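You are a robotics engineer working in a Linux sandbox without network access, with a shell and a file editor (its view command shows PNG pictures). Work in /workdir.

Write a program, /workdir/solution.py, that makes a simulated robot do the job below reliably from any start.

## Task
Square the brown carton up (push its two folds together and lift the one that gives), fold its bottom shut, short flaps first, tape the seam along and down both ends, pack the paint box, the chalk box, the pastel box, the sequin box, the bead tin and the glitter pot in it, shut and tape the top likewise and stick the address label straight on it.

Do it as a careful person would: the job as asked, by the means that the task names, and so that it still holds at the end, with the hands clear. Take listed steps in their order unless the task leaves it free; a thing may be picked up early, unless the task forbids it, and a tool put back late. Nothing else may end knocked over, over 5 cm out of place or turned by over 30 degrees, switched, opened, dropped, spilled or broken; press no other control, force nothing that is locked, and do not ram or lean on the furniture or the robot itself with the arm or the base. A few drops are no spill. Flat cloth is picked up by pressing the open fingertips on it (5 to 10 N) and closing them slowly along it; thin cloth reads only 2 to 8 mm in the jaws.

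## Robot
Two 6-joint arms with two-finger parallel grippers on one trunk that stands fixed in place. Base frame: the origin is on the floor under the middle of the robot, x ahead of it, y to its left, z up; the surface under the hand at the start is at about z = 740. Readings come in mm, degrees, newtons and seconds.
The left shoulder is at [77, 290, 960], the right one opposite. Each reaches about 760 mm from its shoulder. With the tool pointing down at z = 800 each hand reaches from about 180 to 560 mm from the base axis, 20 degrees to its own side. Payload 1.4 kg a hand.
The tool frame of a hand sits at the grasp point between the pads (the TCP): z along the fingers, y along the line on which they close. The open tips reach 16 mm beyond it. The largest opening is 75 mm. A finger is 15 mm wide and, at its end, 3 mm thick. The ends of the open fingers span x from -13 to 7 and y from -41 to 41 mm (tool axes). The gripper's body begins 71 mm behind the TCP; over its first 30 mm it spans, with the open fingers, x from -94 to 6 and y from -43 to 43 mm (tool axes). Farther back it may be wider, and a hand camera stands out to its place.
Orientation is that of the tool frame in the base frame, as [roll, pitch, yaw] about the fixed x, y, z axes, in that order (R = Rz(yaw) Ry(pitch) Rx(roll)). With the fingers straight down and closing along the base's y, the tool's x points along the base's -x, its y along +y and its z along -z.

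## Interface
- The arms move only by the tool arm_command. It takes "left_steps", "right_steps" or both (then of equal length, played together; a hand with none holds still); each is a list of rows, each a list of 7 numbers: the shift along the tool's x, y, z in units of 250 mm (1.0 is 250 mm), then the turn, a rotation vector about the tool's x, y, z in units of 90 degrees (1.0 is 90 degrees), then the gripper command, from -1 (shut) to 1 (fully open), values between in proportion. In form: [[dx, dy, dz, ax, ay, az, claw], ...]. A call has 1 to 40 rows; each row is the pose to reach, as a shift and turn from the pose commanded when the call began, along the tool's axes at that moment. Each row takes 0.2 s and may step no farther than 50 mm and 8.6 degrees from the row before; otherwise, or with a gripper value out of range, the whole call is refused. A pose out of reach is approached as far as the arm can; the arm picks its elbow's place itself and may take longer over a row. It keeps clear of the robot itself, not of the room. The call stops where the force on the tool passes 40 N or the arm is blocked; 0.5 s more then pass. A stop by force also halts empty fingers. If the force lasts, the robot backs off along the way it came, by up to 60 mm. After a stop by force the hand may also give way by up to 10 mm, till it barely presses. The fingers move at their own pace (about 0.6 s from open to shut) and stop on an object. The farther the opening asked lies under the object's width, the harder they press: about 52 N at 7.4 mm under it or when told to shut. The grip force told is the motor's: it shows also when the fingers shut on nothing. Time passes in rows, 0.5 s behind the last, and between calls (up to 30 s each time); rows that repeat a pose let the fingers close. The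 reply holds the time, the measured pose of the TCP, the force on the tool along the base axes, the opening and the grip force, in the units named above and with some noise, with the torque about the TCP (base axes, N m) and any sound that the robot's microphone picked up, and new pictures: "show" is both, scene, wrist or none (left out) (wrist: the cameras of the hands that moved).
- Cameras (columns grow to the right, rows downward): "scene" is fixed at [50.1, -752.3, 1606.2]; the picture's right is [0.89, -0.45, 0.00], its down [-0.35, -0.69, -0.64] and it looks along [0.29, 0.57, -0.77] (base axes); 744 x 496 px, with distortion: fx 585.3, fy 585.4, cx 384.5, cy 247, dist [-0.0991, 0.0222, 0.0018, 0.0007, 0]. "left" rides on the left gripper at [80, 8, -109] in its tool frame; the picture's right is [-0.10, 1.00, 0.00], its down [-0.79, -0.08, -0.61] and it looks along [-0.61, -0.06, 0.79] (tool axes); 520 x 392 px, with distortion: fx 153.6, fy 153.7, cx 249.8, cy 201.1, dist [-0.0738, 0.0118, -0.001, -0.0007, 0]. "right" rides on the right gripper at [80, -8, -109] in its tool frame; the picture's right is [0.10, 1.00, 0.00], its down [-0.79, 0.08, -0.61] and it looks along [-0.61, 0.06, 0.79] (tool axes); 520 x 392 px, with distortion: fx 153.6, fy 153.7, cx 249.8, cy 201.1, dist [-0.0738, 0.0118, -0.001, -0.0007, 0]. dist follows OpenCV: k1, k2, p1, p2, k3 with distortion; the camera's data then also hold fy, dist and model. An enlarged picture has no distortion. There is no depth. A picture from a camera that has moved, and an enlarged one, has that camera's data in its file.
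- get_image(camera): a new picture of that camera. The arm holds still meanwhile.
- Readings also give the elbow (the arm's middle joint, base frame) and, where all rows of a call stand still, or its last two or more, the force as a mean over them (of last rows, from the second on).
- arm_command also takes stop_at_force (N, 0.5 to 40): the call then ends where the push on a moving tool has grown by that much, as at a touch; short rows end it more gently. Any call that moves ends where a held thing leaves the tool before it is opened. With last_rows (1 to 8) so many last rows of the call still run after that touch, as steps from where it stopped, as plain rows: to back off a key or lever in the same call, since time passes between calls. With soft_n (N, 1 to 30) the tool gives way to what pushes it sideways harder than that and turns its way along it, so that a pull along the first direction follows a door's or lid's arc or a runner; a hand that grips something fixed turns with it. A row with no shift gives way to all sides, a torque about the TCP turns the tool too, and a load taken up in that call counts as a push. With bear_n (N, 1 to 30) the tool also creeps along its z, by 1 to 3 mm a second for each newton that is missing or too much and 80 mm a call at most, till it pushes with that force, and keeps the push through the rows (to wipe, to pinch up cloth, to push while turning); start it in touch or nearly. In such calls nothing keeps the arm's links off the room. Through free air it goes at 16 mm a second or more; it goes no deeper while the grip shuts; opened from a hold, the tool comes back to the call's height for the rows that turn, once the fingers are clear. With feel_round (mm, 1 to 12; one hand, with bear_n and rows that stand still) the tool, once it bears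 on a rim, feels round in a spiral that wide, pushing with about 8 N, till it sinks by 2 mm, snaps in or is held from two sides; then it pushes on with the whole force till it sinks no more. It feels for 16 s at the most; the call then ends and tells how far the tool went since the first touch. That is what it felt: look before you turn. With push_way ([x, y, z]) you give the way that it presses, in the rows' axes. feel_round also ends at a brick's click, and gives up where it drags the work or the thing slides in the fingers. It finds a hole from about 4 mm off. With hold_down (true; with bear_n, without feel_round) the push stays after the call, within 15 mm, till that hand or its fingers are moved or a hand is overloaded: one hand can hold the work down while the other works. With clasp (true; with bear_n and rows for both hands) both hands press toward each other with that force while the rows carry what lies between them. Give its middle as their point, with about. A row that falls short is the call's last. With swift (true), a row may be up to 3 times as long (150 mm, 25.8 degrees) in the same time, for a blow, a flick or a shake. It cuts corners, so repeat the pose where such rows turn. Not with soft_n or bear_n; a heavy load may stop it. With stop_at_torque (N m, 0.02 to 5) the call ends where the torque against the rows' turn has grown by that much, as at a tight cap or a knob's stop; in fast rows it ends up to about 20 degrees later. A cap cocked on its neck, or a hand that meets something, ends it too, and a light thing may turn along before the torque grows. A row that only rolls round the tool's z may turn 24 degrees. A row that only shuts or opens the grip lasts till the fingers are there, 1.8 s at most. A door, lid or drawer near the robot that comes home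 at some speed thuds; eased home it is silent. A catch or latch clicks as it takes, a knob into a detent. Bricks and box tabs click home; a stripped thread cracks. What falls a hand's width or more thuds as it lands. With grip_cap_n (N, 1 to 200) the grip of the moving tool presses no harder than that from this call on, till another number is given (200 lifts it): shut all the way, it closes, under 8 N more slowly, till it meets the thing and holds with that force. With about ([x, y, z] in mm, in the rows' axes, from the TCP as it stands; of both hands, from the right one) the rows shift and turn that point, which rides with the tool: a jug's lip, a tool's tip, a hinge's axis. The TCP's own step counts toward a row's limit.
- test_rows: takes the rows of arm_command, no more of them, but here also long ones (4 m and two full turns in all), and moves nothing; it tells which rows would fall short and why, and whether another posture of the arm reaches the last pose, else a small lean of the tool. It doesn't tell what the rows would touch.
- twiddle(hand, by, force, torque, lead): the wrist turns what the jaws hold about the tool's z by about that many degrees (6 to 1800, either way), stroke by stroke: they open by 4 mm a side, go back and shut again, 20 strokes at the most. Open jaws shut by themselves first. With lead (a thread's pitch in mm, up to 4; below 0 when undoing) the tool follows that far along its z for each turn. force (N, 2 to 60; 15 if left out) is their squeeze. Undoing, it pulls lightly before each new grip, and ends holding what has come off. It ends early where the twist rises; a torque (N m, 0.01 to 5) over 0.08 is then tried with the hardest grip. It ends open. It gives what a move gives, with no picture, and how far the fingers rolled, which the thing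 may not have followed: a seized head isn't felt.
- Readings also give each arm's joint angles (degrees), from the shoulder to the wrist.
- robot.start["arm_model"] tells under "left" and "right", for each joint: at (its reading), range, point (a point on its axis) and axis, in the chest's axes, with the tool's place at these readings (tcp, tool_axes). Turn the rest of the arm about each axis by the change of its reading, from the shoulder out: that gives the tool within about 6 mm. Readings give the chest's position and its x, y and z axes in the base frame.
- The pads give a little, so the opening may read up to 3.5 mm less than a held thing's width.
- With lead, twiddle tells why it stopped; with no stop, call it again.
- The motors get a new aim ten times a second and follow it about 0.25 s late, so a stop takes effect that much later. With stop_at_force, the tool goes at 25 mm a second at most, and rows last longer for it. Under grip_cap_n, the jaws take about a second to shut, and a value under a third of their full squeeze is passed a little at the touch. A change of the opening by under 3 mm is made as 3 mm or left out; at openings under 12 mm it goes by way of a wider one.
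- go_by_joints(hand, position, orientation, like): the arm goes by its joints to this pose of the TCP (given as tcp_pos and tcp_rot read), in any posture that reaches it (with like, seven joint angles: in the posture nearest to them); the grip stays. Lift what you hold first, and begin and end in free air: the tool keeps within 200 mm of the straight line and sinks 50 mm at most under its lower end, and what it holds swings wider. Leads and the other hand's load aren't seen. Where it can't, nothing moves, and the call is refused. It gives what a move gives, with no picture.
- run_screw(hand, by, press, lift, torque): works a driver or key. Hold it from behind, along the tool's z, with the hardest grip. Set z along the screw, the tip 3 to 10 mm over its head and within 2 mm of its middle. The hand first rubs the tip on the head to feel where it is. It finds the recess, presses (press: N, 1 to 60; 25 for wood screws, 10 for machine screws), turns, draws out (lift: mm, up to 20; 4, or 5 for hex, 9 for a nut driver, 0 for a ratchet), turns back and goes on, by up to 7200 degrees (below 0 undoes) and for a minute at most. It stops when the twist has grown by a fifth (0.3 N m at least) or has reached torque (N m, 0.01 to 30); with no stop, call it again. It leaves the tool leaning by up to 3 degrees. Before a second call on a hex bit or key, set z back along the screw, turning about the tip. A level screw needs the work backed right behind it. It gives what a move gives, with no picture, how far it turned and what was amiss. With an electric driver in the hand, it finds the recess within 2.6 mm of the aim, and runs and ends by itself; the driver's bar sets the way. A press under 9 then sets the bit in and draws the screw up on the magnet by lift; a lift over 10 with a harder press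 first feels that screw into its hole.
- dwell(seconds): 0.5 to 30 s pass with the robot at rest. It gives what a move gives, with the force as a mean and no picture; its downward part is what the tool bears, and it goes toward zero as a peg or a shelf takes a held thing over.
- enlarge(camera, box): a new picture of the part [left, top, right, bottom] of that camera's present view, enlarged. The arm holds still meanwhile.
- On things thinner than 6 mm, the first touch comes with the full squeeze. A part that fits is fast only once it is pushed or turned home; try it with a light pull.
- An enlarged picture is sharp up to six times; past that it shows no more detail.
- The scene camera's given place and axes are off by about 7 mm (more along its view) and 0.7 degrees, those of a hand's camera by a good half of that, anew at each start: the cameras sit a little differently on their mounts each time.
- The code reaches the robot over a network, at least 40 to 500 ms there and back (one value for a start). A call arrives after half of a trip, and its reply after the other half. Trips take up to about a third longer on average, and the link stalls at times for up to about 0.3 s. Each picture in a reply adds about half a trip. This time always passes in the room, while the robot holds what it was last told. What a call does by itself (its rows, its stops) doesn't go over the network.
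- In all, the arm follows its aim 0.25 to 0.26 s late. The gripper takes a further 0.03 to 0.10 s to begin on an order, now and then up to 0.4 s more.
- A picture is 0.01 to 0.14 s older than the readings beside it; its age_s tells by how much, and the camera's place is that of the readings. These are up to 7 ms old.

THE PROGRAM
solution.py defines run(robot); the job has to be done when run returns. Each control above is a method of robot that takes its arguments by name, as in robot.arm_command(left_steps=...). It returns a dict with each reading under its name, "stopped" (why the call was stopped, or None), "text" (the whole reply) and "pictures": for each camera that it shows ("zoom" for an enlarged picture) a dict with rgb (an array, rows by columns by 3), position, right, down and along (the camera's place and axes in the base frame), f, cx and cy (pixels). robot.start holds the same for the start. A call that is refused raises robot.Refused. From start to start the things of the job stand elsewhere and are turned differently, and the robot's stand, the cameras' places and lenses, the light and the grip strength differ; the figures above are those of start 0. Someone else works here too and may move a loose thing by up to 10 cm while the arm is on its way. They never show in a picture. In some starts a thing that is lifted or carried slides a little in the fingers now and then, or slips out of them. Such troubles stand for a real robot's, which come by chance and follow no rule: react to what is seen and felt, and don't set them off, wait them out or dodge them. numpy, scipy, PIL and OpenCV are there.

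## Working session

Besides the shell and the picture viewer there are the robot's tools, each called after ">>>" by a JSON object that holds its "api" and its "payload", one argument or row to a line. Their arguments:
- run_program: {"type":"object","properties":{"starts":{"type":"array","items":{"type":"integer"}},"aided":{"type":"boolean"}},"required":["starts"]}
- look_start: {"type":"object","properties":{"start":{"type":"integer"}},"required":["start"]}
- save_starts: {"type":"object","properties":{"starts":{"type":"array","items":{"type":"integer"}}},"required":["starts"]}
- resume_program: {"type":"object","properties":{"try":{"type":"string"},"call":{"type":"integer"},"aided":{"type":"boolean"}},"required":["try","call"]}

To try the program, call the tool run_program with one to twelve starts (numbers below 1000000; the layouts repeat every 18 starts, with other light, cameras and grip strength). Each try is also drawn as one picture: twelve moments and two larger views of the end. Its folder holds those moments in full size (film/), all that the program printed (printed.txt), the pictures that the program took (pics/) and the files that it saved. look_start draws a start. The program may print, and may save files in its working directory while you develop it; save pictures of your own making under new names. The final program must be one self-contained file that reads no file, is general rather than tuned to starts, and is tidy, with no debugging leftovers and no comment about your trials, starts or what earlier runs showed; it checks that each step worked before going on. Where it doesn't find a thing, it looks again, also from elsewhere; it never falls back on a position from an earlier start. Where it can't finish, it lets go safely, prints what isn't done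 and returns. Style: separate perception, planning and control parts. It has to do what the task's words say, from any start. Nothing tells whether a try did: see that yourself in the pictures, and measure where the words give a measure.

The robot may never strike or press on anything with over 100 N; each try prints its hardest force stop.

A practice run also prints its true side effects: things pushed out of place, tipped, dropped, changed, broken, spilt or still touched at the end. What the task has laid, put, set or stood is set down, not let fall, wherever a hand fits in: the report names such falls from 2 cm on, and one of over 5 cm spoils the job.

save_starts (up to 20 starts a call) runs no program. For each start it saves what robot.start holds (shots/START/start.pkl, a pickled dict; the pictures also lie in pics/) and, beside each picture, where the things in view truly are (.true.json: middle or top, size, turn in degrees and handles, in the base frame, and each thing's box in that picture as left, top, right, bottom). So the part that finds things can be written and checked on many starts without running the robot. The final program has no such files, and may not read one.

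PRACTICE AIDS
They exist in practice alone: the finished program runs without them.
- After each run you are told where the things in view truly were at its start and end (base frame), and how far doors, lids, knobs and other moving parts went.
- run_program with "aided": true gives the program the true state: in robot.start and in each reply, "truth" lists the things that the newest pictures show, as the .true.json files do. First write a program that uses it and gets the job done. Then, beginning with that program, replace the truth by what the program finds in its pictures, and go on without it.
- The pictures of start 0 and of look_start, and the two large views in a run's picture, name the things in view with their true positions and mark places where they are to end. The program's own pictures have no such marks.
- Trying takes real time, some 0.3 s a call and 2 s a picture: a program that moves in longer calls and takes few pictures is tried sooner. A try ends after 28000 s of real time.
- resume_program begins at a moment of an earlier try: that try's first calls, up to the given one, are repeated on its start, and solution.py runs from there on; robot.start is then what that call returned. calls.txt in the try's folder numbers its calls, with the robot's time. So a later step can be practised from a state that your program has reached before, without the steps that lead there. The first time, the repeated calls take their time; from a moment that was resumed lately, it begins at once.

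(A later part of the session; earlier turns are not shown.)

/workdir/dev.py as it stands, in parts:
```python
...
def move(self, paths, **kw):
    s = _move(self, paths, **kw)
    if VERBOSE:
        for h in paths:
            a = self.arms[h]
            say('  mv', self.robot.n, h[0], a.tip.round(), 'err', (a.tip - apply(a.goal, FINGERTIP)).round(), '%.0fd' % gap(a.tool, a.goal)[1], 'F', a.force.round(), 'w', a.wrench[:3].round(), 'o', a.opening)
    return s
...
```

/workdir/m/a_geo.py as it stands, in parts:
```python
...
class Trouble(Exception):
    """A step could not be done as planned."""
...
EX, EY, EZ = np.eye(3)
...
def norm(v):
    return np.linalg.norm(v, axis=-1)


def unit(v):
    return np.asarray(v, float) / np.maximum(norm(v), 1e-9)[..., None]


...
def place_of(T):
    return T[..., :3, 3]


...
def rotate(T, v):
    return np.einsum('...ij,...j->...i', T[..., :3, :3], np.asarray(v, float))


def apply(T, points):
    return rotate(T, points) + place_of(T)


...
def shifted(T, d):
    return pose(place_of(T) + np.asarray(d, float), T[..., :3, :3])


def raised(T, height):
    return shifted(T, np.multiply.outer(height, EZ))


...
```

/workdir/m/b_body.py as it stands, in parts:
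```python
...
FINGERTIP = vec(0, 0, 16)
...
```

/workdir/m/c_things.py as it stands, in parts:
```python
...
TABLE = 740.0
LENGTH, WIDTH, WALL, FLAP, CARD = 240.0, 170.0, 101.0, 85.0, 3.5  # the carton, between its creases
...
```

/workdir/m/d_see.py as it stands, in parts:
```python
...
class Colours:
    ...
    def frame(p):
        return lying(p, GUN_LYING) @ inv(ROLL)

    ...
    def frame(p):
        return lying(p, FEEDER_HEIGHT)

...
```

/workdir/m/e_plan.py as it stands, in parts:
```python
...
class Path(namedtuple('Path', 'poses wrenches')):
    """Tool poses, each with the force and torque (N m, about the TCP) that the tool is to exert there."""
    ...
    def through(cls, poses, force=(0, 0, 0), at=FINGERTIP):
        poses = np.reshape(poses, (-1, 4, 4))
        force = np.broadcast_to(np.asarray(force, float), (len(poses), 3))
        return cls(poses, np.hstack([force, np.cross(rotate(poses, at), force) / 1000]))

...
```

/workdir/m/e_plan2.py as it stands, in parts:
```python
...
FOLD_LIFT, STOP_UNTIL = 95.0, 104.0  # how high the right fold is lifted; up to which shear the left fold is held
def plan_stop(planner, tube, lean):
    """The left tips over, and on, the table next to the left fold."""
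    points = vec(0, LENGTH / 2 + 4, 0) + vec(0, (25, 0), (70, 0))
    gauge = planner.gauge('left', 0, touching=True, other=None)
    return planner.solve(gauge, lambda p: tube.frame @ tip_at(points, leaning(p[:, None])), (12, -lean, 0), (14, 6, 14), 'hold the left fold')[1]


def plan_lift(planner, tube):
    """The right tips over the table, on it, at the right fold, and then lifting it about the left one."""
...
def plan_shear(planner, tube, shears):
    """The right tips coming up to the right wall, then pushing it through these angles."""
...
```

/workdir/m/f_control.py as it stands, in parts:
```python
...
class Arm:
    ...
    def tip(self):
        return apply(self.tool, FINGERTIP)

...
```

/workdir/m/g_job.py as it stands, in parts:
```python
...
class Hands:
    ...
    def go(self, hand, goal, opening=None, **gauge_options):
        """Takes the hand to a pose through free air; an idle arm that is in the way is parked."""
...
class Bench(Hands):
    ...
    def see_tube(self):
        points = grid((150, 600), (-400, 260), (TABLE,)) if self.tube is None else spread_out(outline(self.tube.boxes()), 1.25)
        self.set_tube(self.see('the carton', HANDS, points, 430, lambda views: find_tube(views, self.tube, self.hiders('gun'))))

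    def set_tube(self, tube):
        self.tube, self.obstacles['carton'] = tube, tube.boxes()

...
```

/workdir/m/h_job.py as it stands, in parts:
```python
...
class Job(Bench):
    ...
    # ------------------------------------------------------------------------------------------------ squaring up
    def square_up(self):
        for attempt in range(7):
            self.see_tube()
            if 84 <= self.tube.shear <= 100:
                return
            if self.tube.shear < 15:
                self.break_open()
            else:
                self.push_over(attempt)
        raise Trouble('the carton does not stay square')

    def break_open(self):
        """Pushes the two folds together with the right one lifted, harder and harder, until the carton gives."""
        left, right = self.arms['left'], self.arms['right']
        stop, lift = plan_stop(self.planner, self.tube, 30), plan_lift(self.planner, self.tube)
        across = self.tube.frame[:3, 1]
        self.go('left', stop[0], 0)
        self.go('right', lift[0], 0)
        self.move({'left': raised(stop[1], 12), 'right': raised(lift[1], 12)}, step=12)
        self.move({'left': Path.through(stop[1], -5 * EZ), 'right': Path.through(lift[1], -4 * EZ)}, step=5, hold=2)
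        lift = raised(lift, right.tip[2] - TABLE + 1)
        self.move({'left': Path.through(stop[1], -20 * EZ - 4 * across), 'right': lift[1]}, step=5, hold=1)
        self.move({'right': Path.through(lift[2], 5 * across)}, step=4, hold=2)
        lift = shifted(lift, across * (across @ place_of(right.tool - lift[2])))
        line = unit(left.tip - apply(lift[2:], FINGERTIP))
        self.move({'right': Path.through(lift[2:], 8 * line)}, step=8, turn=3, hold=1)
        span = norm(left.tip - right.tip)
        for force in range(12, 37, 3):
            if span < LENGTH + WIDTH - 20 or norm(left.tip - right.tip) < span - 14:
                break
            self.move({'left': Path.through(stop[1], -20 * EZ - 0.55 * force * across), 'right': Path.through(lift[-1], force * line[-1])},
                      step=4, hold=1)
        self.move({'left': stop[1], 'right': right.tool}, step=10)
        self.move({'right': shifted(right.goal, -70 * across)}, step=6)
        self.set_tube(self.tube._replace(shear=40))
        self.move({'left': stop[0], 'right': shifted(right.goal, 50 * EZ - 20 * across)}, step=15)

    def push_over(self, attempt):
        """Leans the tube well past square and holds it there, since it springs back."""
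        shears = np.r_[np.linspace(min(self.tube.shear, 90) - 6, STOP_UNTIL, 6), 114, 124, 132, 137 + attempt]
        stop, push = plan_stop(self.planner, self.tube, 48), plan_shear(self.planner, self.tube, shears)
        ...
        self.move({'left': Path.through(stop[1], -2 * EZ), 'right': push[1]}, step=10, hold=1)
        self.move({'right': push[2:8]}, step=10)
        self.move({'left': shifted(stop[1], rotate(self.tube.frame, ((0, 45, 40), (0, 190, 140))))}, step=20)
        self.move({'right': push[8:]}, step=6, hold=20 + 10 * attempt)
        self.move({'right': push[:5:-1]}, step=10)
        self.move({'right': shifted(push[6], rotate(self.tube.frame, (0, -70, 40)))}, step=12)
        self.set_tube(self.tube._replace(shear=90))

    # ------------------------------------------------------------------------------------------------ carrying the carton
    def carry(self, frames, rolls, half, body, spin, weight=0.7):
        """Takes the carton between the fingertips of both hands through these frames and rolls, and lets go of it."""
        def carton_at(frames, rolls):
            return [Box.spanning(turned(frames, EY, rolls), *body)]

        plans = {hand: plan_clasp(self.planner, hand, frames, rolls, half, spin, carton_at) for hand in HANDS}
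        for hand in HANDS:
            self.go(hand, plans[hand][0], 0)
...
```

```bash
cd /workdir && cat m/d_see.py
```

```text
# ==================================================================================================== perception
def camera_pose(picture):
    return pose(picture['position'], aim(picture['along'], picture['right']))


def camera_matrix(picture):
    return np.array([[picture['f'], 0, picture['cx']], [0, picture.get('fy', picture['f']), picture['cy']], [0, 0, 1.0]])


class Lens:
    """A hand camera's mount and optics, and the tint that white has in it."""

    def __init__(self, picture, tool):
        self.mount, self.matrix = inv(tool) @ camera_pose(picture), camera_matrix(picture)
        self.distortion = np.asarray(picture.get('dist', np.zeros(5)), float)
        self.size, self.white = np.array(np.shape(picture['rgb'])[1::-1], float), np.zeros(2)

    def box_around(self, points):
        """The part of the picture that holds these points of the tool frame."""
        rays = apply_each(inv(self.mount), points)
        rays = np.clip(rays / np.maximum(rays[:, 2:], 1), -2, 2) * (1, 1, 0) + EZ
        pixels = cv2.projectPoints(rays, np.zeros(3), np.zeros(3), self.matrix, self.distortion)[0][:, 0]
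        half = self.size / 2 * np.clip((np.ptp(pixels, axis=0) / self.size).max(), 1 / 6, 1)
        middle = np.clip((pixels.min(0) + pixels.max(0)) / 2, half, self.size - half)
        return [int(round(v)) for v in (*(middle - half), *(middle + half))]


class View:
    """An enlarged picture with its camera's true pose. `screens` are balls around the robot's parts that may hide things."""

    def __init__(self, picture, hand, lens, calibration, screens):
        self.rgb, self.matrix, self.hand = np.asarray(picture['rgb'], np.uint8), camera_matrix(picture), hand
        self.mount, self.white, self.screens = lens.mount, lens.white, screens
        self.q = inverse(hand, camera_pose(picture) @ inv(lens.mount))[0]
        self.sag = Calibration.sag(hand, self.q)
        self.pose = calibration.tool(hand, self.q, self.sag) @ calibration.mounts[hand] @ self.mount

    def project(self, points, camera=None):
        camera = self.pose if camera is None else camera
        local = (points - place_of(camera)) @ camera[:3, :3]
        return local[..., :2] / np.maximum(local[..., 2:], 5) * self.matrix.diagonal()[:2] + self.matrix[:2, 2]

    def on_plane(self, pixels, plane, camera=None):
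        """Where the rays of these pixels meet the x-y plane of a frame."""
        camera = self.pose if camera is None else camera
        xy = (np.asarray(pixels, float) - self.matrix[:2, 2]) / self.matrix.diagonal()[:2]
        rays, normal = rotate(camera, vec(xy[..., 0], xy[..., 1], 1)), plane[:3, 2]
        return place_of(camera) + rays * ((place_of(plane) - place_of(camera)) @ normal / (rays @ normal))[..., None]

    def flattened(self, image, plane, low, high, step=1.0):
        """The image as it lies on the x-y plane of a frame; columns go along x."""
        x, y = np.meshgrid(np.arange(low[0], high[0], step), np.arange(low[1], high[1], step))
        pixels = self.project(apply(plane, vec(x, y, 0))).astype(np.float32)
        return cv2.remap(image, pixels, None, cv2.INTER_LINEAR)

    def paint(self, canvas, solids, value, scale=1.0):
        """Fills the outlines of convex solids, each given by its corners."""
        for corners in solids:
            fill(canvas, self.fixed_point(corners, scale), value)
        return canvas

    def fixed_point(self, points, scale):
        return np.clip(((self.project(points) + 0.5) * scale - 0.5) * 16, -1e5, 1e5).round().astype(np.int32)

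    def in_sight(self, hiders=()):
        """1 where neither the robot nor one of these solids stands in the picture, else 0."""
        plate = TRUNK_BOXES[0]
        edge = np.linspace(-1, 1, 9)[:, None] * plate.half[1] * EY
        slabs = [Box(shifted(plate.frame, d), plate.half * (1, 1 / 8, 1) + 6).corners() for d in edge]
        balls = [centre + radius * BALL for centres, radii in self.screens for centre, radius in zip(centres, radii + 2)]
        ahead = [solid for solid in slabs + balls + list(hiders) if (apply_each(inv(self.pose), solid)[:, 2] > 5).all()]
        return self.paint(np.ones(self.rgb.shape[:2], np.float32), ahead, 0)


BALL = unit(np.array([p for p in itertools.product((-1, 0, 1), repeat=3) if any(p)], float))


def fill(canvas, pixels, value):
    cv2.fillConvexPoly(canvas, cv2.convexHull(pixels), value, shift=4)


def blurred(image, sigma):
    return cv2.GaussianBlur(image, (0, 0), sigma)


class Evidence:
    """A picture's say on where a thing is: above 0 in pixels that look like it, below in those that do not."""

    def __init__(self, view, image, hiders=(), scale=0.5):
        self.view, self.scale, seen = view, scale, view.in_sight(hiders)
        self.image, self.seen = (cv2.resize(layer, None, fx=scale, fy=scale, interpolation=cv2.INTER_AREA)
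                                 for layer in (image.astype(np.float32) * seen, seen))

    def area(self, solids):
        """The pixels that one shape would cover in a picture without borders."""
        pixels = [self.view.fixed_point(corners[0], 0.25) for corners in solids]
        low = np.concatenate(pixels).min(0)
        canvas = np.zeros(np.minimum((np.concatenate(pixels).max(0) - low)[::-1] // 16 + 2, 1500), np.uint8)
        for outline in pixels:
            fill(canvas, outline - low, 1)
        return 16.0 * np.count_nonzero(canvas)

    def sums(self, solids, image=None):
        """The evidence within each of a stack of shapes; a shape is a list of convex solids."""
        image = (self.image if image is None else image).ravel()
        pixels = [self.view.fixed_point(corners, self.scale) for corners in solids]
        canvas, sums = np.zeros_like(self.image), []
        for shape in zip(*pixels):
            canvas.fill(0)
            for outline in shape:
                fill(canvas, outline, 1)
            sums.append(canvas.ravel() @ image)
        return np.array(sums) / self.scale ** 2


def covering(evidences, shape):
    """The merit of parameters: the evidence that their shape covers."""
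    def merit(tried):
        solids = shape(tried)
        return sum(e.sums(solids) for e in evidences)
    return merit


def likeliest(tried, merits, apart, most):
    """The best of the tried parameters, no two of them with their first two closer than `apart`."""
    chosen = []
    for candidate in tried[np.argsort(-merits)]:
        if all(norm(candidate[:2] - other[:2]) >= apart for other in chosen):
            chosen.append(candidate)
            if len(chosen) == most:
                break
    return chosen


# ---------------------------------------------------------------------------------- the sheet and the calibration
def brighter_than_around(view, sigma):
    """Stands out at the rim of white paper, whatever is printed on it."""
    paper = cv2.morphologyEx(blurred(view.rgb[..., 2].astype(np.float32), 0.8), cv2.MORPH_CLOSE, np.ones((31, 31) if sigma > 4 else (5, 5)))
    light = np.log(paper + 20)
    return np.clip((light - blurred(light, sigma)) / 0.06, -1, 1)


def find_sheet(view):
    """The sheet's frame as this view has it, and the share of its outline that was seen."""
    levels = [(Evidence(view, brighter_than_around(view, sigma), scale=scale), spread) for sigma, scale, spread in (
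        (14, 0.25, (15, 15, 12, 3, 4, 2.5)), (6, 0.5, (6, 5, 5, 2, 2, 1)), (2.5, 1, (1.5, 1, 1, 0.5, 0.5, 0.2)))]

    def plane(p):
        middle = pose(SHEET_HEIGHT / 2 * EY)
        return sheet_plane(p[..., 0], p[..., 1], 0) @ middle @ pose(p[..., 2:3] * EY, from_rotvec(p[..., 3:])) @ inv(middle)

    def shape(p):
        return [sheet_corners(plane(p))]

    def refined(p):
        for evidence, spread in levels:
            p, _ = search(covering([evidence], shape), p, spread, 11, 96)
        corners = view.project(sheet_corners(plane(p)))
        rim = np.concatenate([np.linspace(corners[k - 1], corners[k], 20) for k in range(4)])
        inward = 2.5 * unit(corners.mean(0) - rim)
        inner, outer = (cv2.remap(evidence.image, (rim + d)[None].astype(np.float32), None, cv2.INTER_LINEAR) for d in (inward, -inward))
        return plane(p), float(np.mean(inner - outer > 0.5))

    places = np.array([(x, y, up, 0, 0, 0) for x in range(440, 800, 25) for y in range(-320, 220, 20) for up in (-30, 0, 30)], float)
    found = []
    for place in likeliest(places, levels[0][0].sums(shape(places)), 35, 8):
        found.append(refined(place))
        if found[-1][1] > 0.9:
            break
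    return max(found, key=lambda f: f[1])


class SheetPrint:
    """The print on the sheet, taken from one view, as a target that other views are measured against."""
    PATCH, BORDER = 22, 70

    def __init__(self, view, plane):
        self.low = vec(-SHEET_WIDTH / 2, 0) - self.BORDER
        self.high = vec(SHEET_WIDTH / 2, SHEET_HEIGHT) + self.BORDER
        self.image, seen = self.flat(view, plane)
        inside = np.zeros(self.image.shape, np.uint8)
        inside[self.BORDER + self.PATCH:-self.BORDER - self.PATCH, self.BORDER + self.PATCH:-self.BORDER - self.PATCH] = 1
        self.spots = cv2.goodFeaturesToTrack(self.image, 70, 0.03, 24, mask=inside & seen, blockSize=25)[:, 0].astype(int)

    def flat(self, view, plane):
        grey = cv2.cvtColor(view.rgb, cv2.COLOR_RGB2GRAY).astype(np.float32)
        image, seen = (view.flattened(layer, plane, self.low, self.high) for layer in (grey, view.in_sight()))
        return blurred(image, 1.5), cv2.erode((seen > 0.99).astype(np.uint8), np.ones((2 * self.PATCH + 1,) * 2))

    def shifts(self, view, plane, reach):
        """For the spots that the view shows: their numbers, and their places on the plane."""
        (image, seen), r, found = self.flat(view, plane), self.PATCH, []
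        for k, (x, y) in enumerate(self.spots):
            area = image[y - r - reach:y + r + reach + 1, x - r - reach:x + r + reach + 1]
            match = cv2.matchTemplate(area, self.image[y - r:y + r + 1, x - r:x + r + 1], cv2.TM_CCOEFF_NORMED)
            _, best, _, (i, j) = cv2.minMaxLoc(match)
            if best > 0.85 and 0 < min(i, j) and max(i, j) < 2 * reach and seen[y + j - reach, x + i - reach]:
                found.append((k, x + i - reach + summit(match[j, i - 1:i + 2]), y + j - reach + summit(match[j - 1:j + 2, i])))
        found = np.reshape(found, (-1, 3))
        return found[:, 0].astype(int), vec(*(found[:, 1:] + self.low).T, 0)

    def sighting(self, view, plane):
        """Points of the sheet with the pixels at which the view shows them, or None."""
        for reach, tolerance in ((self.BORDER - 5, 5.0), (8, 1.5)):
            numbers, places = self.shifts(view, plane, reach)
            if len(numbers) < 10:
                return None
            points, pixels = vec(*(self.spots[numbers] + self.low).T, 0), view.project(apply(plane, places))
            _, agree = cv2.findHomography(points[:, :2], places[:, :2], cv2.RANSAC, tolerance)
            if agree is None or agree.sum() < 10:
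                return None
            points, pixels = points[agree[:, 0] > 0], pixels[agree[:, 0] > 0]
            moved = least_squares(lambda p: (view.project(apply(plane @ pose(p[:3], from_rotvec(p[3:])), points)) - pixels).ravel(), np.zeros(6)).x
            plane = plane @ pose(moved[:3], from_rotvec(moved[3:]))
        return view, points, pixels


def summit(three):
    """Where a parabola through three values peaks, from the middle one."""
    return 0.5 * (three[0] - three[2]) / min(three[0] - 2 * three[1] + three[2], -1e-9)


def calibrate(sightings, plane):
    """The robot's errors and the sheet's frame that explain all sightings best, and the error left, in pixels."""
    sheet_spread = vec(60, 60, 10, 0.15, 0.5)  # x, y, yaw, lean, z
    print_spread = np.full(8, 0.7)  # how far the print's corners may be off
    play = np.tile(vec(0.06, 0.04, 0.04, 0.08, 0.12, 0.15), len(sightings))  # of the joints, from view to view
    spreads = [Calibration.SPREAD, sheet_spread, print_spread, play]
    start = vec(*place_of(plane)[:2], heading(-plane[:3, 2]), SHEET_LEAN, SHEET_FOOT)
    views = [view for view, _, _ in sightings]
    q, sag, hands = (np.array([getattr(view, name) for view in views]) for name in ('q', 'sag', 'hand'))
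    mounts = np.array([view.mount for view in views])

    def parts(x):
        errors, sheet, stretch, slips = np.split(x * np.concatenate(spreads), np.cumsum([len(s) for s in spreads[:-1]]))
        return Calibration(errors), sheet_plane(*(start + sheet)), np.pad(stretch.reshape(4, 2), ((0, 0), (0, 1))), slips.reshape(-1, 6)

    def misses(x):
        calibration, sheet, stretch, slips = parts(x)
        cameras, out = np.zeros(mounts.shape), []
        for hand in HANDS:
            own = hands == hand
            cameras[own] = calibration.tool(hand, q[own], (sag + slips)[own]) @ calibration.mounts[hand] @ mounts[own]
        for (view, points, pixels), camera in zip(sightings, cameras):
            u, v = points[:, :1] / SHEET_WIDTH + 0.5, points[:, 1:2] / SHEET_HEIGHT
            true = points + np.hstack([(1 - u) * (1 - v), u * (1 - v), u * v, (1 - u) * v]) @ stretch
            out.append(view.project(apply_each(sheet, true), camera) - pixels)
        return np.concatenate(out).ravel()

    x = least_squares(lambda x: np.r_[misses(x) / 0.5, x], np.zeros(sum(map(len, spreads))), method='lm', ftol=1e-4).x
    return (*parts(x)[:2], float(np.sqrt(np.mean(misses(x) ** 2))))


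def paper_white(sightings):
    """The tint of the sheet's paper in these sightings."""
    paper = []
    for view, _, pixels in sightings:
        inside = np.zeros(view.rgb.shape[:2], np.uint8)
        fill(inside, (16 * pixels).astype(np.int32), 1)
        paper.append(view.rgb[(inside > 0) & (view.rgb.max(-1) < 253)])
    paper = np.concatenate(paper).astype(np.float32)
    return np.median(tint_of(paper[paper.sum(-1) >= np.percentile(paper.sum(-1), 60)]), 0)


# --------------------------------------------------------------------------------------------------------- colours
CARDBOARD, TAPE_ROLL, RED = (0.2, -0.37), (0.38, -0.76), (0.92, -0.1)


def tint_of(rgb):
    """Red and blue against green, whatever the brightness."""
    logs = np.log(rgb + 8)
    return logs[..., ::2] - logs[..., 1:2]


class Colours:
    """What the pixels of a view look like; each answer runs from -1 (no) to 1 (yes)."""

    def __init__(self, view):
        rgb = blurred(view.rgb.astype(np.float32), 0.8)
        self.tint, self.light = tint_of(rgb) - view.white.astype(np.float32), rgb.mean(-1)
        self.grey = np.clip((0.11 - norm(self.tint - np.float32((0, 0.02)))) / 0.03, -1, 1)
        greys = self.light[(self.grey > 0) & (self.light > 0.55 * np.median(self.light))]
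        self.table_light = np.percentile(greys, 50) if greys.size > 500 else np.median(self.light)

    def like(self, tint, palest=0.4, deepest=3.0, degrees=14):
        x, y = np.float32(tint) / np.dot(tint, tint)
        along, across = self.tint[..., 0] * x + self.tint[..., 1] * y, np.abs(self.tint[..., 1] * x - self.tint[..., 0] * y)
        margins = [(along - palest) / 0.15, (deepest - along) / 0.15, (np.radians(degrees) * along - across) / 0.05, (self.light - 22) / 6]
        return np.clip(np.minimum.reduce(margins), -1, 1)

    def cardboard(self):
        return self.like(CARDBOARD, 0.58, 1.75, 12)

    def white(self):
        return np.minimum(np.clip((0.3 - norm(self.tint)) / 0.05, -1, 1), np.clip((self.light / self.table_light - 1.25) / 0.08, -1, 1))

    def dark(self):
        return np.minimum(np.clip((0.12 - self.tint[..., 0]) / 0.05, -1, 1), np.clip((0.5 - self.light / self.table_light) / 0.1, -1, 1))

    def table(self):
        return np.minimum.reduce([self.grey, -self.white(), -self.dark()])


def lying(p, height=0.0):
    return level_pose(p[..., 0], p[..., 1], TABLE + height, p[..., 2])


def flat_place(frame):
    return vec(*place_of(frame)[:2], yaw_of(frame))


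Found = namedtuple('Found', 'value agreement shown')  # agreement with the pictures, -1 to 1; share of the shape in them


def locate(views, terms, starts, spread, hiders=(), sweeps=(), pull=0.0):
    """The parameters that fit the views best, searched for near the likeliest of `starts`.

    Each term is a function that marks pixels of a view, and one that gives the shape which should cover them.
    `sweeps` names parameters with all the values to try for them; `pull` holds parameters near those of the first start.
    """
    starts, spread = np.atleast_2d(starts).astype(float), np.asarray(spread, float)
    images = [[marks(view) for view in views] for marks, _ in terms]
    rough, fine = ([[Evidence(view, image, hiders, scale) for view, image in zip(views, some)] for some in images] for scale in (0.25, 0.75))

    def merit_by(evidences):
        merits = [covering(some, shape) for some, (_, shape) in zip(evidences, terms)]
        return lambda tried: sum(merit(tried) for merit in merits) - (pull * np.abs(tried - starts[0])).sum(-1)

    merit = merit_by(rough)
    best, _ = max((search(merit, start, spread, 9, 96) for start in likeliest(starts, merit(starts), 30, 3)), key=lambda f: f[1])
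    for share in (0.6, 0.3) if sweeps else ():
        for index, values in sweeps:
            tried = np.tile(best, (len(values) + 1, 1))
            tried[1:, index] = values
            best = tried[np.argmax(merit(tried))]
        best, _ = search(merit, best, share * spread, 7, 96)
    best, _ = search(merit_by(fine), best, spread / 5, 8, 64)
    solids = terms[0][1](best[None])
    agreed, shown = (sum(e.sums(solids, getattr(e, layer))[0] for e in fine[0]) for layer in ('image', 'seen'))
    return Found(best, float(agreed / max(shown, 1)), float(shown / max(sum(e.area(solids) for e in fine[0]), 1)))


def closed(image, view, millimetres):
    """The image with its dark gaps filled, up to about this size at a hand's distance."""
    size = int(millimetres * view.matrix[0, 0] / 300) // 2 * 2 + 3
    return cv2.morphologyEx(image.astype(np.float32), cv2.MORPH_CLOSE, cv2.getStructuringElement(cv2.MORPH_ELLIPSE, (size, size)))


def sweep_over(xs, ys, yaws, *rest):
    return np.array(list(itertools.product(xs, ys, yaws, *rest)), float)


# ---------------------------------------------------------------------------------------------- finding the things
AROUND = range(-100, 101, 25)  # how far from its last place a thing is looked for


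def corners_of(boxes):
    return [box.corners() for box in boxes]


def cardboard_in(view):
    return Colours(view).cardboard()


def find_tube(views, guess=None, hiders=()):
    """The carton as it lies. Without a guess it is taken to be flat."""
    terms = [(cardboard_in, lambda p: corners_of(Tube(lying(p), p[..., 3]).boxes()))]
    if guess is None:
        starts, spread = sweep_over(range(200, 580, 35), range(-200, 230, 35), (-24, -8, 8, 24), (2,)), (20, 20, 6, 0.01)
    else:
        starts = np.r_[flat_place(guess.frame), 0] + sweep_over(AROUND, AROUND, (-15, 0, 15), (2, 30, 60, 90, 120))
        spread = (14, 14, 6, 10)
    found = locate(views, terms, starts, spread, hiders)
    return found._replace(value=Tube(lying(found.value), abs(found.value[3])))


def find_carton(views, guess, hiders=()):
    """The standing carton and its upper flaps, near a guess."""
    def carton(p):
        return Carton(lying(p), guess.middle, p[..., 3:])

    starts = np.r_[flat_place(guess.frame), guess.flaps] + sweep_over(AROUND, AROUND, (-20, 0, 20), *[(0,)] * 4)
    sweeps = [(3 + k, range(-30, 95, 6)) for k in range(4)]
    found = locate(views, [(cardboard_in, lambda p: corners_of(carton(p).boxes()))], starts, (12, 12, 6, 5, 5, 5, 5), hiders, sweeps,
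                   vec(0, 0, 0, 4, 4, 4, 4))
    return found._replace(value=carton(found.value))


def find_good(views, good, guess=None, reach=0.0, hiders=()):
    """The frame of one of the goods: anywhere on the table's left, or within reach of a guess."""
    def its_look(view):
        colours = Colours(view)
        own = colours.like(good.tint, 0.35)
        return np.maximum(own, np.minimum(closed(np.maximum(own, colours.white()), view, 12), 0.6))

    def shape(p, more=0.0):
        return [good.solid(lying(p), more)]

    places = sweep_over(range(150, 800, 15), range(0, 620, 15), (0,))
    if guess is not None:
        places = flat_place(guess) * (1, 1, 0) + sweep_over(*[np.arange(-reach, reach + 1, 12)] * 2, (0,))
    colours = [Colours(view) for view in views]
    own, table = ([Evidence(view, marks(c), hiders, 0.25) for view, c in zip(views, colours)]
                  for marks in (lambda c: np.maximum(c.like(good.tint, 0.55), 0), lambda c: np.maximum(c.table(), 0)))
    within, around = (lambda p, r=r: [drum(lying(p), r, 0, good.size[2])] for r in (good.size[0] / 2, good.size[0] / 2 + 25))
    coloured = 2 * covering(own, within)(places) - covering(own, around)(places)
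    ring = covering(table, around)(places) - covering(table, within)(places)
    place = places[np.argmax(np.minimum(coloured, 1.5 * ring))]
    starts = place + sweep_over((-12, 0, 12), (-12, 0, 12), (0,) if good.round else range(0, 180, 15))
    found = locate(views, [(its_look, shape)], starts, (7, 7, 10), hiders)
    best = found.value[None]
    share = covering(own, shape)(best)[0] / max(sum(e.sums(shape(best), e.seen)[0] for e in own), 1)
    return Found(lying(found.value), min(found.agreement, 4 * share), found.shown)


def gun_colours(view):
    colours = Colours(view)
    return closed(np.maximum(colours.like(TAPE_ROLL, 0.72, 2, 16), colours.like(RED, 0.4, 2, 40)), view, 3)


def gun_solids(frame):
    return [drum(frame @ ROLL, ROLL_RADIUS, -TAPE_WIDTH / 2, TAPE_WIDTH / 2), Box.spanning(frame, *HANDLE).corners()]


def find_gun(views, guess=None, hiders=()):
    """The frame of the tape gun as it lies."""
    def frame(p):
        return lying(p, GUN_LYING) @ inv(ROLL)

    if guess is None:
        starts = sweep_over(range(250, 700, 25), range(-650, -150, 25), range(-45, 120, 15))
    else:
        starts = flat_place(guess @ ROLL) + sweep_over(range(-120, 121, 20), range(-120, 121, 20), range(-45, 46, 15))
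    found = locate(views, [(gun_colours, lambda p: gun_solids(frame(p)))], starts, (12, 12, 8), hiders)
    return found._replace(value=frame(found.value))


def find_grip(view, tool, guess):
    """Where the tool holds the gun's handle (see gun_grip), as the hand's own camera shows it."""
    terms = [(gun_colours, lambda p: gun_solids(tool @ inv(gun_grip(p))))]
    return locate([view], terms, guess, (5, 3, 3, 0.01))


def label_white(view):
    return closed(Colours(view).white(), view, 14)


def find_label(views, guess=None, hiders=()):
    """The frame of the label on its feeder."""
    def frame(p):
        return lying(p, FEEDER_HEIGHT)

    def both(p):
        return [label_corners(frame(p)), feeder_box(frame(p)).corners()]

    if guess is None:
        starts = sweep_over(range(500, 860, 20), range(-650, -180, 20), range(-40, 41, 20))
    else:
        starts = flat_place(guess) * (1, 1, 0) + sweep_over(range(-120, 121, 15), range(-120, 121, 15), range(-45, 46, 15))
    terms = [(label_white, lambda p: both(p)[:1]), (lambda view: 0.6 * np.maximum(Colours(view).dark(), np.minimum(label_white(view), 0)), both)]
    found = locate(views, terms, starts, (10, 10, 8), hiders)
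    return found._replace(value=frame(found.value))
```

```bash
cd /workdir; cat t.py; ls tmp | head -50; ls runs | tail -5; ls shots | head -30
```

```text
# dev helpers on top of the real modules
import glob, json, pickle, sys, os, time
for _f in sorted(glob.glob('/workdir/m/[a-z]_*.py')): exec(compile(open(_f).read(),_f,'exec'))
np.set_printoptions(precision=1,suppress=True,linewidth=170)
def save(n,rgb): cv2.imwrite(n,rgb[:,:,::-1] if rgb.ndim==3 else rgb)
def sheet_(ims,cols=4,scale=1.0,out='/workdir/tmp/a.png'):
    ims=[cv2.resize(i if i.ndim==3 else np.dstack([i]*3),None,fx=scale,fy=scale,interpolation=cv2.INTER_AREA) for i in ims]
    H=max(i.shape[0] for i in ims); W=max(i.shape[1] for i in ims); rows=-(-len(ims)//cols); o=np.zeros((rows*H,cols*W,3),np.uint8)
    for k,i in enumerate(ims): o[k//cols*H:k//cols*H+i.shape[0],k%cols*W:k%cols*W+i.shape[1]]=i
    save(out,o)
def text(im,s,y=14):
    im=np.ascontiguousarray(im); cv2.putText(im,str(s),(3,y),0,0.5,(0,0,0),3); cv2.putText(im,str(s),(3,y),0,0.5,(255,255,0),1); return im
def rundir(n=None): return sorted(glob.glob('/workdir/runs/*'))[-1] if n is None else glob.glob('/workdir/runs/%03d_start%s'%(n if isinstance(n,tuple) else (n,'*')))[0]
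import io
def loads(b):
    class U(pickle.Unpickler):
        def persistent_load(self,n): return None if n=='#robot' else globals()[n]
    return U(io.BytesIO(b)).load()
def views(n): return [dict(loads(open(f,'rb').read()),file=f) for f in sorted(glob.glob(rundir(n)+'/v*.pkl'))]
def state(n,k): return loads(pickle.load(open(rundir(n)+'/states.pkl','rb'))[str(k)][1])
def draw(v,solids,im=None,col=(0,255,255)):
    im=np.ascontiguousarray(v.rgb.copy() if im is None else im)
    for c in solids: cv2.polylines(im,[cv2.convexHull(v.fixed_point(np.reshape(c,(-1,3)),1))],True,col,1,cv2.LINE_AA,4)
    return im
def grey(e): return np.dstack([np.clip(e*127+128,0,255).astype(np.uint8)]*3)
a.png
b.png
c1.py
cal.pkl
cal48_0.pkl
cal48_4.pkl
cal48_5.pkl
cal48_7.pkl
d1.py
dry
dry.out
g1.py
g2.py
h.py
i1.txt
i2.txt
k.py
k1.py
k10.py
k11.py
k12.py
k2.py
k3.py
k4.py
k5.py
k6.py
k9.py
l.py
lay.py
layouts.pkl
m0.png
m1.png
m1.py
m2.png
m2.py
m3.py
m4.py
m5.py
m6.py
m7.py
m8.py
o1.py
o2.py
p1.py
p2.py
p3.py
p4.py
p5.py
p6.py
s1.py
048_start4
048_start5
048_start7
049_start4
049_start5
0
1
10
11
12
13
14
15
16
17
2
3
4
5
6
7
8
9
```

View /workdir/start0/pics/000_scene.png

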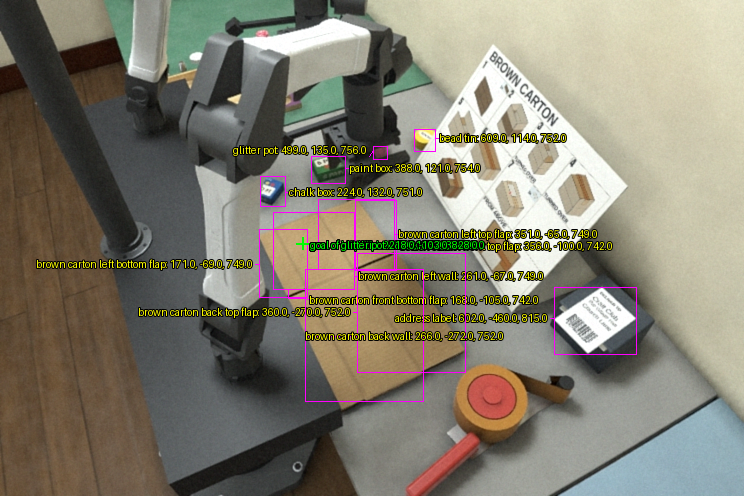

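```bash
cd /workdir && python3 - <<'P'
import re
p='m/h_job.py'; s=open(p).read()
a=s.index("    def square_up(self):"); b=s.index("    # ------------------------------------------------------------------------------------------------ carrying the carton")
s=s[:a]+'''    def square_up(self):
        for attempt in range(6):
            self.see_tube()
            if 84 <= self.tube.shear <= 100:
                return
            flat = self.tube.shear < 15
            shears = np.r_[np.linspace(42 if flat else min(self.tube.shear, 90) - 6, STOP_UNTIL, 6), 114, 124, 132, 137 + attempt]
            stop, push = plan_stop(self.planner, self.tube, 48), plan_shear(self.planner, self.tube, shears)
            if flat:
                drift = self.break_open()
                stop, push = shifted(stop, drift), shifted(push, drift)
                self.move({'left': Path.through(stop[1], -2 * EZ), 'right': push[2]}, step=6, turn=3, hold=1)
            else:
                self.go('left', stop[0], 0)
                self.go('right', push[0], 0)
                self.move({'left': Path.through(stop[1], -2 * EZ), 'right': push[1]}, step=10, hold=1)
            self.push_over(stop[1], push[2:], 20 + 10 * attempt)
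        raise Trouble('the carton does not stay square')

    def break_open(self):
        """Pushes the two folds together with the right one lifted, harder and harder, until the carton gives.

        The hands stay on the folds. Tells how far the left fold lies from where it was seen.
        """
        left, right = self.arms['left'], self.arms['right']
        stop, lift = plan_stop(self.planner, self.tube, 30), plan_lift(self.planner, self.tube)
        across = self.tube.frame[:3, 1]
        self.go('left', stop[0], 0)
        self.go('right', lift[0], 0)
        self.move({'left': raised(stop[1], 12), 'right': raised(lift[1], 12)}, step=12)
        self.move({'left': Path.through(stop[1], -5 * EZ), 'right': Path.through(lift[1], -4 * EZ)}, step=5, hold=2)
        lift = raised(lift, right.tip[2] - TABLE + 1)
        self.move({'left': Path.through(stop[1], -20 * EZ - 4 * across), 'right': lift[1]}, step=5, hold=1)
        self.move({'right': Path.through(lift[2], 5 * across)}, step=4, hold=2)
        drift = across * (across @ place_of(right.tool - lift[2]))
        lift = shifted(lift, drift)
        line = unit(left.tip - apply(lift[2:], FINGERTIP))
        self.move({'right': Path.through(lift[2:], 8 * line)}, step=8, turn=3, hold=1)
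        span = norm(left.tip - right.tip)
        for force in range(12, 37, 3):
            if span < LENGTH + WIDTH - 20 or norm(left.tip - right.tip) < span - 14:
                break
            self.move({'left': Path.through(stop[1], -20 * EZ - 0.55 * force * across), 'right': Path.through(lift[-1], force * line[-1])},
                      step=4, hold=1)
        return drift

    def push_over(self, stop, push, rows):
        """Leans the tube well past square and holds it there for so many rows, since it springs back."""
        self.move({'right': push[:6]}, step=10)
        self.move({'left': shifted(stop, rotate(self.tube.frame, ((0, 45, 40), (0, 190, 140))))}, step=20)
        self.move({'right': push[6:]}, step=6, hold=rows)
        self.move({'right': push[:3:-1]}, step=10)
        self.move({'right': shifted(push[4], rotate(self.tube.frame, (0, -70, 40)))}, step=12)
        self.set_tube(self.tube._replace(shear=90))

'''+s[b:]
open(p,'w').write(s)
P
grep -n "mv\|SEE" runs/049_start4/dev.txt | sed -n '/SEE 6[0-9]/,+24p' | cut -c1-190 | head -30
R=49.4:2 U=4 VB=1 ./mk
```

```text
52:  SEE 62 tube [441.5 -63.  -20.1] 3 | front [441.0, -61.0, 742.0] yaw -110.0 tilt 0 mid [ 411.5 -140.5  747. ] yaw -20.7 bb:0 bt:0 fb:0 lb:0 lw:2 rb:-0 rt:-0
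53:  mv 63 l [491.  78. 812.] err [-2.  1.  2.] 0d F [-2. -0.  0.] w [0. 0. 0.] o 0.0
54:  mv 64 r [ 331. -363.  802.] err [-0.  1.  2.] 0d F [ 0. -0.  1.] w [0. 0. 0.] o 0.0
55:  mv 65 l [486.  53. 756.] err [ 2. -0.  4.] 1d F [-0.  0.  0.] w [0. 0. 0.] o 0.0
56:  mv 65 r [ 337. -351.  753.] err [-0. -2.  1.] 1d F [ 1. -1.  2.] w [0. 0. 0.] o 0.0
57:  mv 66 l [480.  60. 737.] err [-4.  6. -3.] 2d F [-2.  1.  5.] w [ 0.  0. -5.] o 0.0
58:  mv 66 r [ 333. -352.  736.] err [-3. -3. -4.] 2d F [-3.  2.  4.] w [ 0.  0. -4.] o 0.0
59:  mv 67 l [478.  60. 733.] err [-6.  6. -7.] 2d F [ 3.  3. 19.] w [ -1.  -4. -20.] o 0.0
60:  mv 67 r [ 335. -350.  737.] err [-1. -1. -0.] 0d F [0. 0. 0.] w [0. 0. 0.] o 0.0
61:  mv 68 r [ 339. -324.  742.] err [-2. 13.  5.] 4d F [ 0. -2. -1.] w [2. 5. 0.] o 0.0
62:  mv 69 r [ 346. -314.  830.] err [-3.  2. -3.] 1d F [-2. -5.  0.] w [ 3.  7. -2.] o 0.0
63:  mv 70 l [478.  59. 733.] err [-7.  5. -7.] 2d F [ 3.  6. 19.] w [ -2.  -6. -20.] o 0.0
64:  mv 70 r [ 345. -313.  830.] err [-3.  3. -2.] 1d F [-3. -9.  1.] w [ 4. 11. -3.] o 0.0
65:  mv 71 l [477.  58. 734.] err [-7.  4. -6.] 2d F [ 3.  8. 19.] w [ -3.  -8. -20.] o 0.0
66:  mv 71 r [ 346. -306.  835.] err [-3. 10.  2.] 2d F [-3. -6.  2.] w [ 5. 14. -4.] o 0.0
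67:  mv 72 l [476.  57. 734.] err [-8.  3. -6.] 2d F [ 4.  9. 18.] w [ -3.  -9. -20.] o 0.0
68:  mv 72 r [ 345. -291.  841.] err [-4. 25.  9.] 6d F [-1. -4.  1.] w [ 6. 17. -4.] o 0.0
69:  mv 73 l [481.  60. 738.] err [-3.  6. -2.] 1d F [ 2.  0. -1.] w [0. 0. 0.] o 0.0
70:  mv 73 r [ 344. -295.  838.] err [-1. -3. -3.] 1d F [-0. -2. -0.] w [0. 0. 0.] o 0.0
71:  mv 74 r [ 322. -357.  842.] err [1. 0. 1.] 0d F [0. 2. 0.] w [0. 0. 0.] o 0.0
72:  mv 75 l [491.  77. 804.] err [-2.  1. -6.] 1d F [-1. -1. -1.] w [0. 0. 0.] o 0.0
73:  mv 75 r [ 314. -375.  890.] err [-0.  1. -1.] 0d F [-1.  0. -1.] w [0. 0. 0.] o 0.0
74:  mv 76 l [ 335.    8. 1053.] err [ 1. -0. -1.] 0d F [-0.  0. -0.] w [0. 0. 0.] o 0.0
75:  mv 78 r [ 303. -174. 1048.] err [-2.  2. -1.] 1d F [ 2. -0.  1.] w [0. 0. 0.] o 0.0
77:  SEE 79 tube [442.5 -55.8 -21.7] 1 | front [443.0, -54.0, 742.0] yaw -112.0 tilt 0 mid [ 411.  -132.5  749. ] yaw -22.0 bb:0 bt:0 fb:0 lb:0 lw:4 rb:-0 rt:-0
resume 049_start4 58
20:46:09
```

>>> {"api": "resume_program", "payload": {
  "try": "049_start4",
  "call": 58,
  "aided": true
}}

```text
start 4: the program ran to its end; ended at 575 s after 147 calls; force stops 0; side effects: none; picture: runs/050_start4/film.png
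truly, at the start (base frame, mm): brown carton middle [441.0, -61.0, 742.0], turned -110.0 degrees; paint box middle [465.0, 187.0, 754.0], turned 158.0 degrees; brown carton inside top [400.0, -45.0, 828.0], turned -110.0 degrees; chalk box middle [345.0, 187.0, 751.0], turned -102.0 degrees; pastel box middle [447.0, 299.0, 750.0], turned -51.0 degrees; sequin box middle [589.0, 113.0, 752.0], turned 129.0 degrees; bead tin middle [569.0, 216.0, 752.0], turned -116.0 degrees; glitter pot middle [677.0, 190.0, 756.0], turned 167.0 degrees; address label middle [681.0, -525.0, 815.0], turned -95.0 degrees; wooden gift tray middle [350.0, 480.0, 755.0], turned -90.0 degrees; round tape measure middle [394.0, 658.0, 752.0], turned 90.0 degrees; brown carton back bottom flap middle [294.0, -187.0, 752.0], turned to 0.0 degrees (shut 90.0, open 0.0); ribbon roll middle [220.0, 658.0, 753.0], turned 90.0 degrees; needle case middle [451.0, 658.0, 763.0], turned 90.0 degrees; brown carton right bottom flap middle [285.0, -221.0, 745.0], turned to -0.0 degrees (shut 90.0, open 0.0); brown carton back wall middle [382.0, -220.0, 752.0], turned to 178.0 degrees (shut 90.0, open 0.0)
truly, at the end (base frame, mm): brown carton middle [461.0, -34.0, 742.0], turned -107.0 degrees; paint box middle [465.0, 187.0, 754.0], turned 158.0 degrees; brown carton inside top [418.0, -21.0, 828.0], turned -107.0 degrees; chalk box middle [345.0, 187.0, 751.0], turned -102.0 degrees; pastel box middle [447.0, 299.0, 750.0], turned -51.0 degrees; sequin box middle [589.0, 113.0, 752.0], turned 129.0 degrees; bead tin middle [569.0, 216.0, 752.0], turned -116.0 degrees; glitter pot middle [677.0, 190.0, 756.0], turned 167.0 degrees; address label middle [681.0, -525.0, 815.0], turned -95.0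 degrees; brown carton back wall middle [411.0, -196.0, 752.0], turned to 178.0 degrees (shut 90.0, open 0.0); brown carton right wall middle [401.0, -230.0, 745.0], turned to 2.0 degrees (shut 90.0, open 0.0); brown carton back bottom flap middle [321.0, -169.0, 751.0], turned to 0.4 degrees (shut 90.0, open 0.0); brown carton right bottom flap middle [315.0, -203.0, 745.0], turned to -0.0 degrees (shut 90.0, open 0.0); brown carton back top flap middle [501.0, -224.0, 751.0], turned to 0.4 degrees (shut 90.0, open 0.0); brown carton right top flap middle [487.0, -256.0, 745.0], turned to -0.0 degrees (shut 90.0, open 0.0); wooden gift tray middle [350.0, 480.0, 755.0], turned -90.0 degrees
truly, parts that move: brown carton back bottom flap turns from 90 (shut) to 0 (open) degrees: 0 at the start, 0 to 0.5 on the way, 0.4 at the end; brown carton right bottom flap turns from 90 (shut) to 0 (open) degrees: -0 at the start, -0.1 to -0 on the way, -0 at the end; brown carton back wall turns from 90 (shut) to 0 (open) degrees: 178 at the start, 178 to 178 on the way, 178 at the end; brown carton front bottom flap turns from 90 (shut) to 0 (open) degrees: 0 at the start, 0 to 0.1 on the way, 0 at the end; brown carton left bottom flap turns from 90 (shut) to 0 (open) degrees: 0 at the start, 0 to 0.3 on the way, 0.3 at the end; brown carton right wall turns from 90 (shut) to 0 (open) degrees: 2 at the start, 2 to 2 on the way, 2 at the end; brown carton left wall turns from 90 (shut) to 0 (open) degrees: 2 at the start, 2 to 2 on the way, 2 at the end; brown carton back top flap turns from 90 (shut) to 0 (open) degrees: 0 at the start, 0 to 0.4 on the way, 0.4 at the end
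EXC Traceback (most recent call last):
  File "solution.py", line 2136, in run
    steps[k][1]()
    ~~~~~~~~~~~^^
  File "solution.py", line 1731, in square_up
    raise Trouble('the carton does not stay square')
<run_path>.Trouble: the carton does not stay square
```

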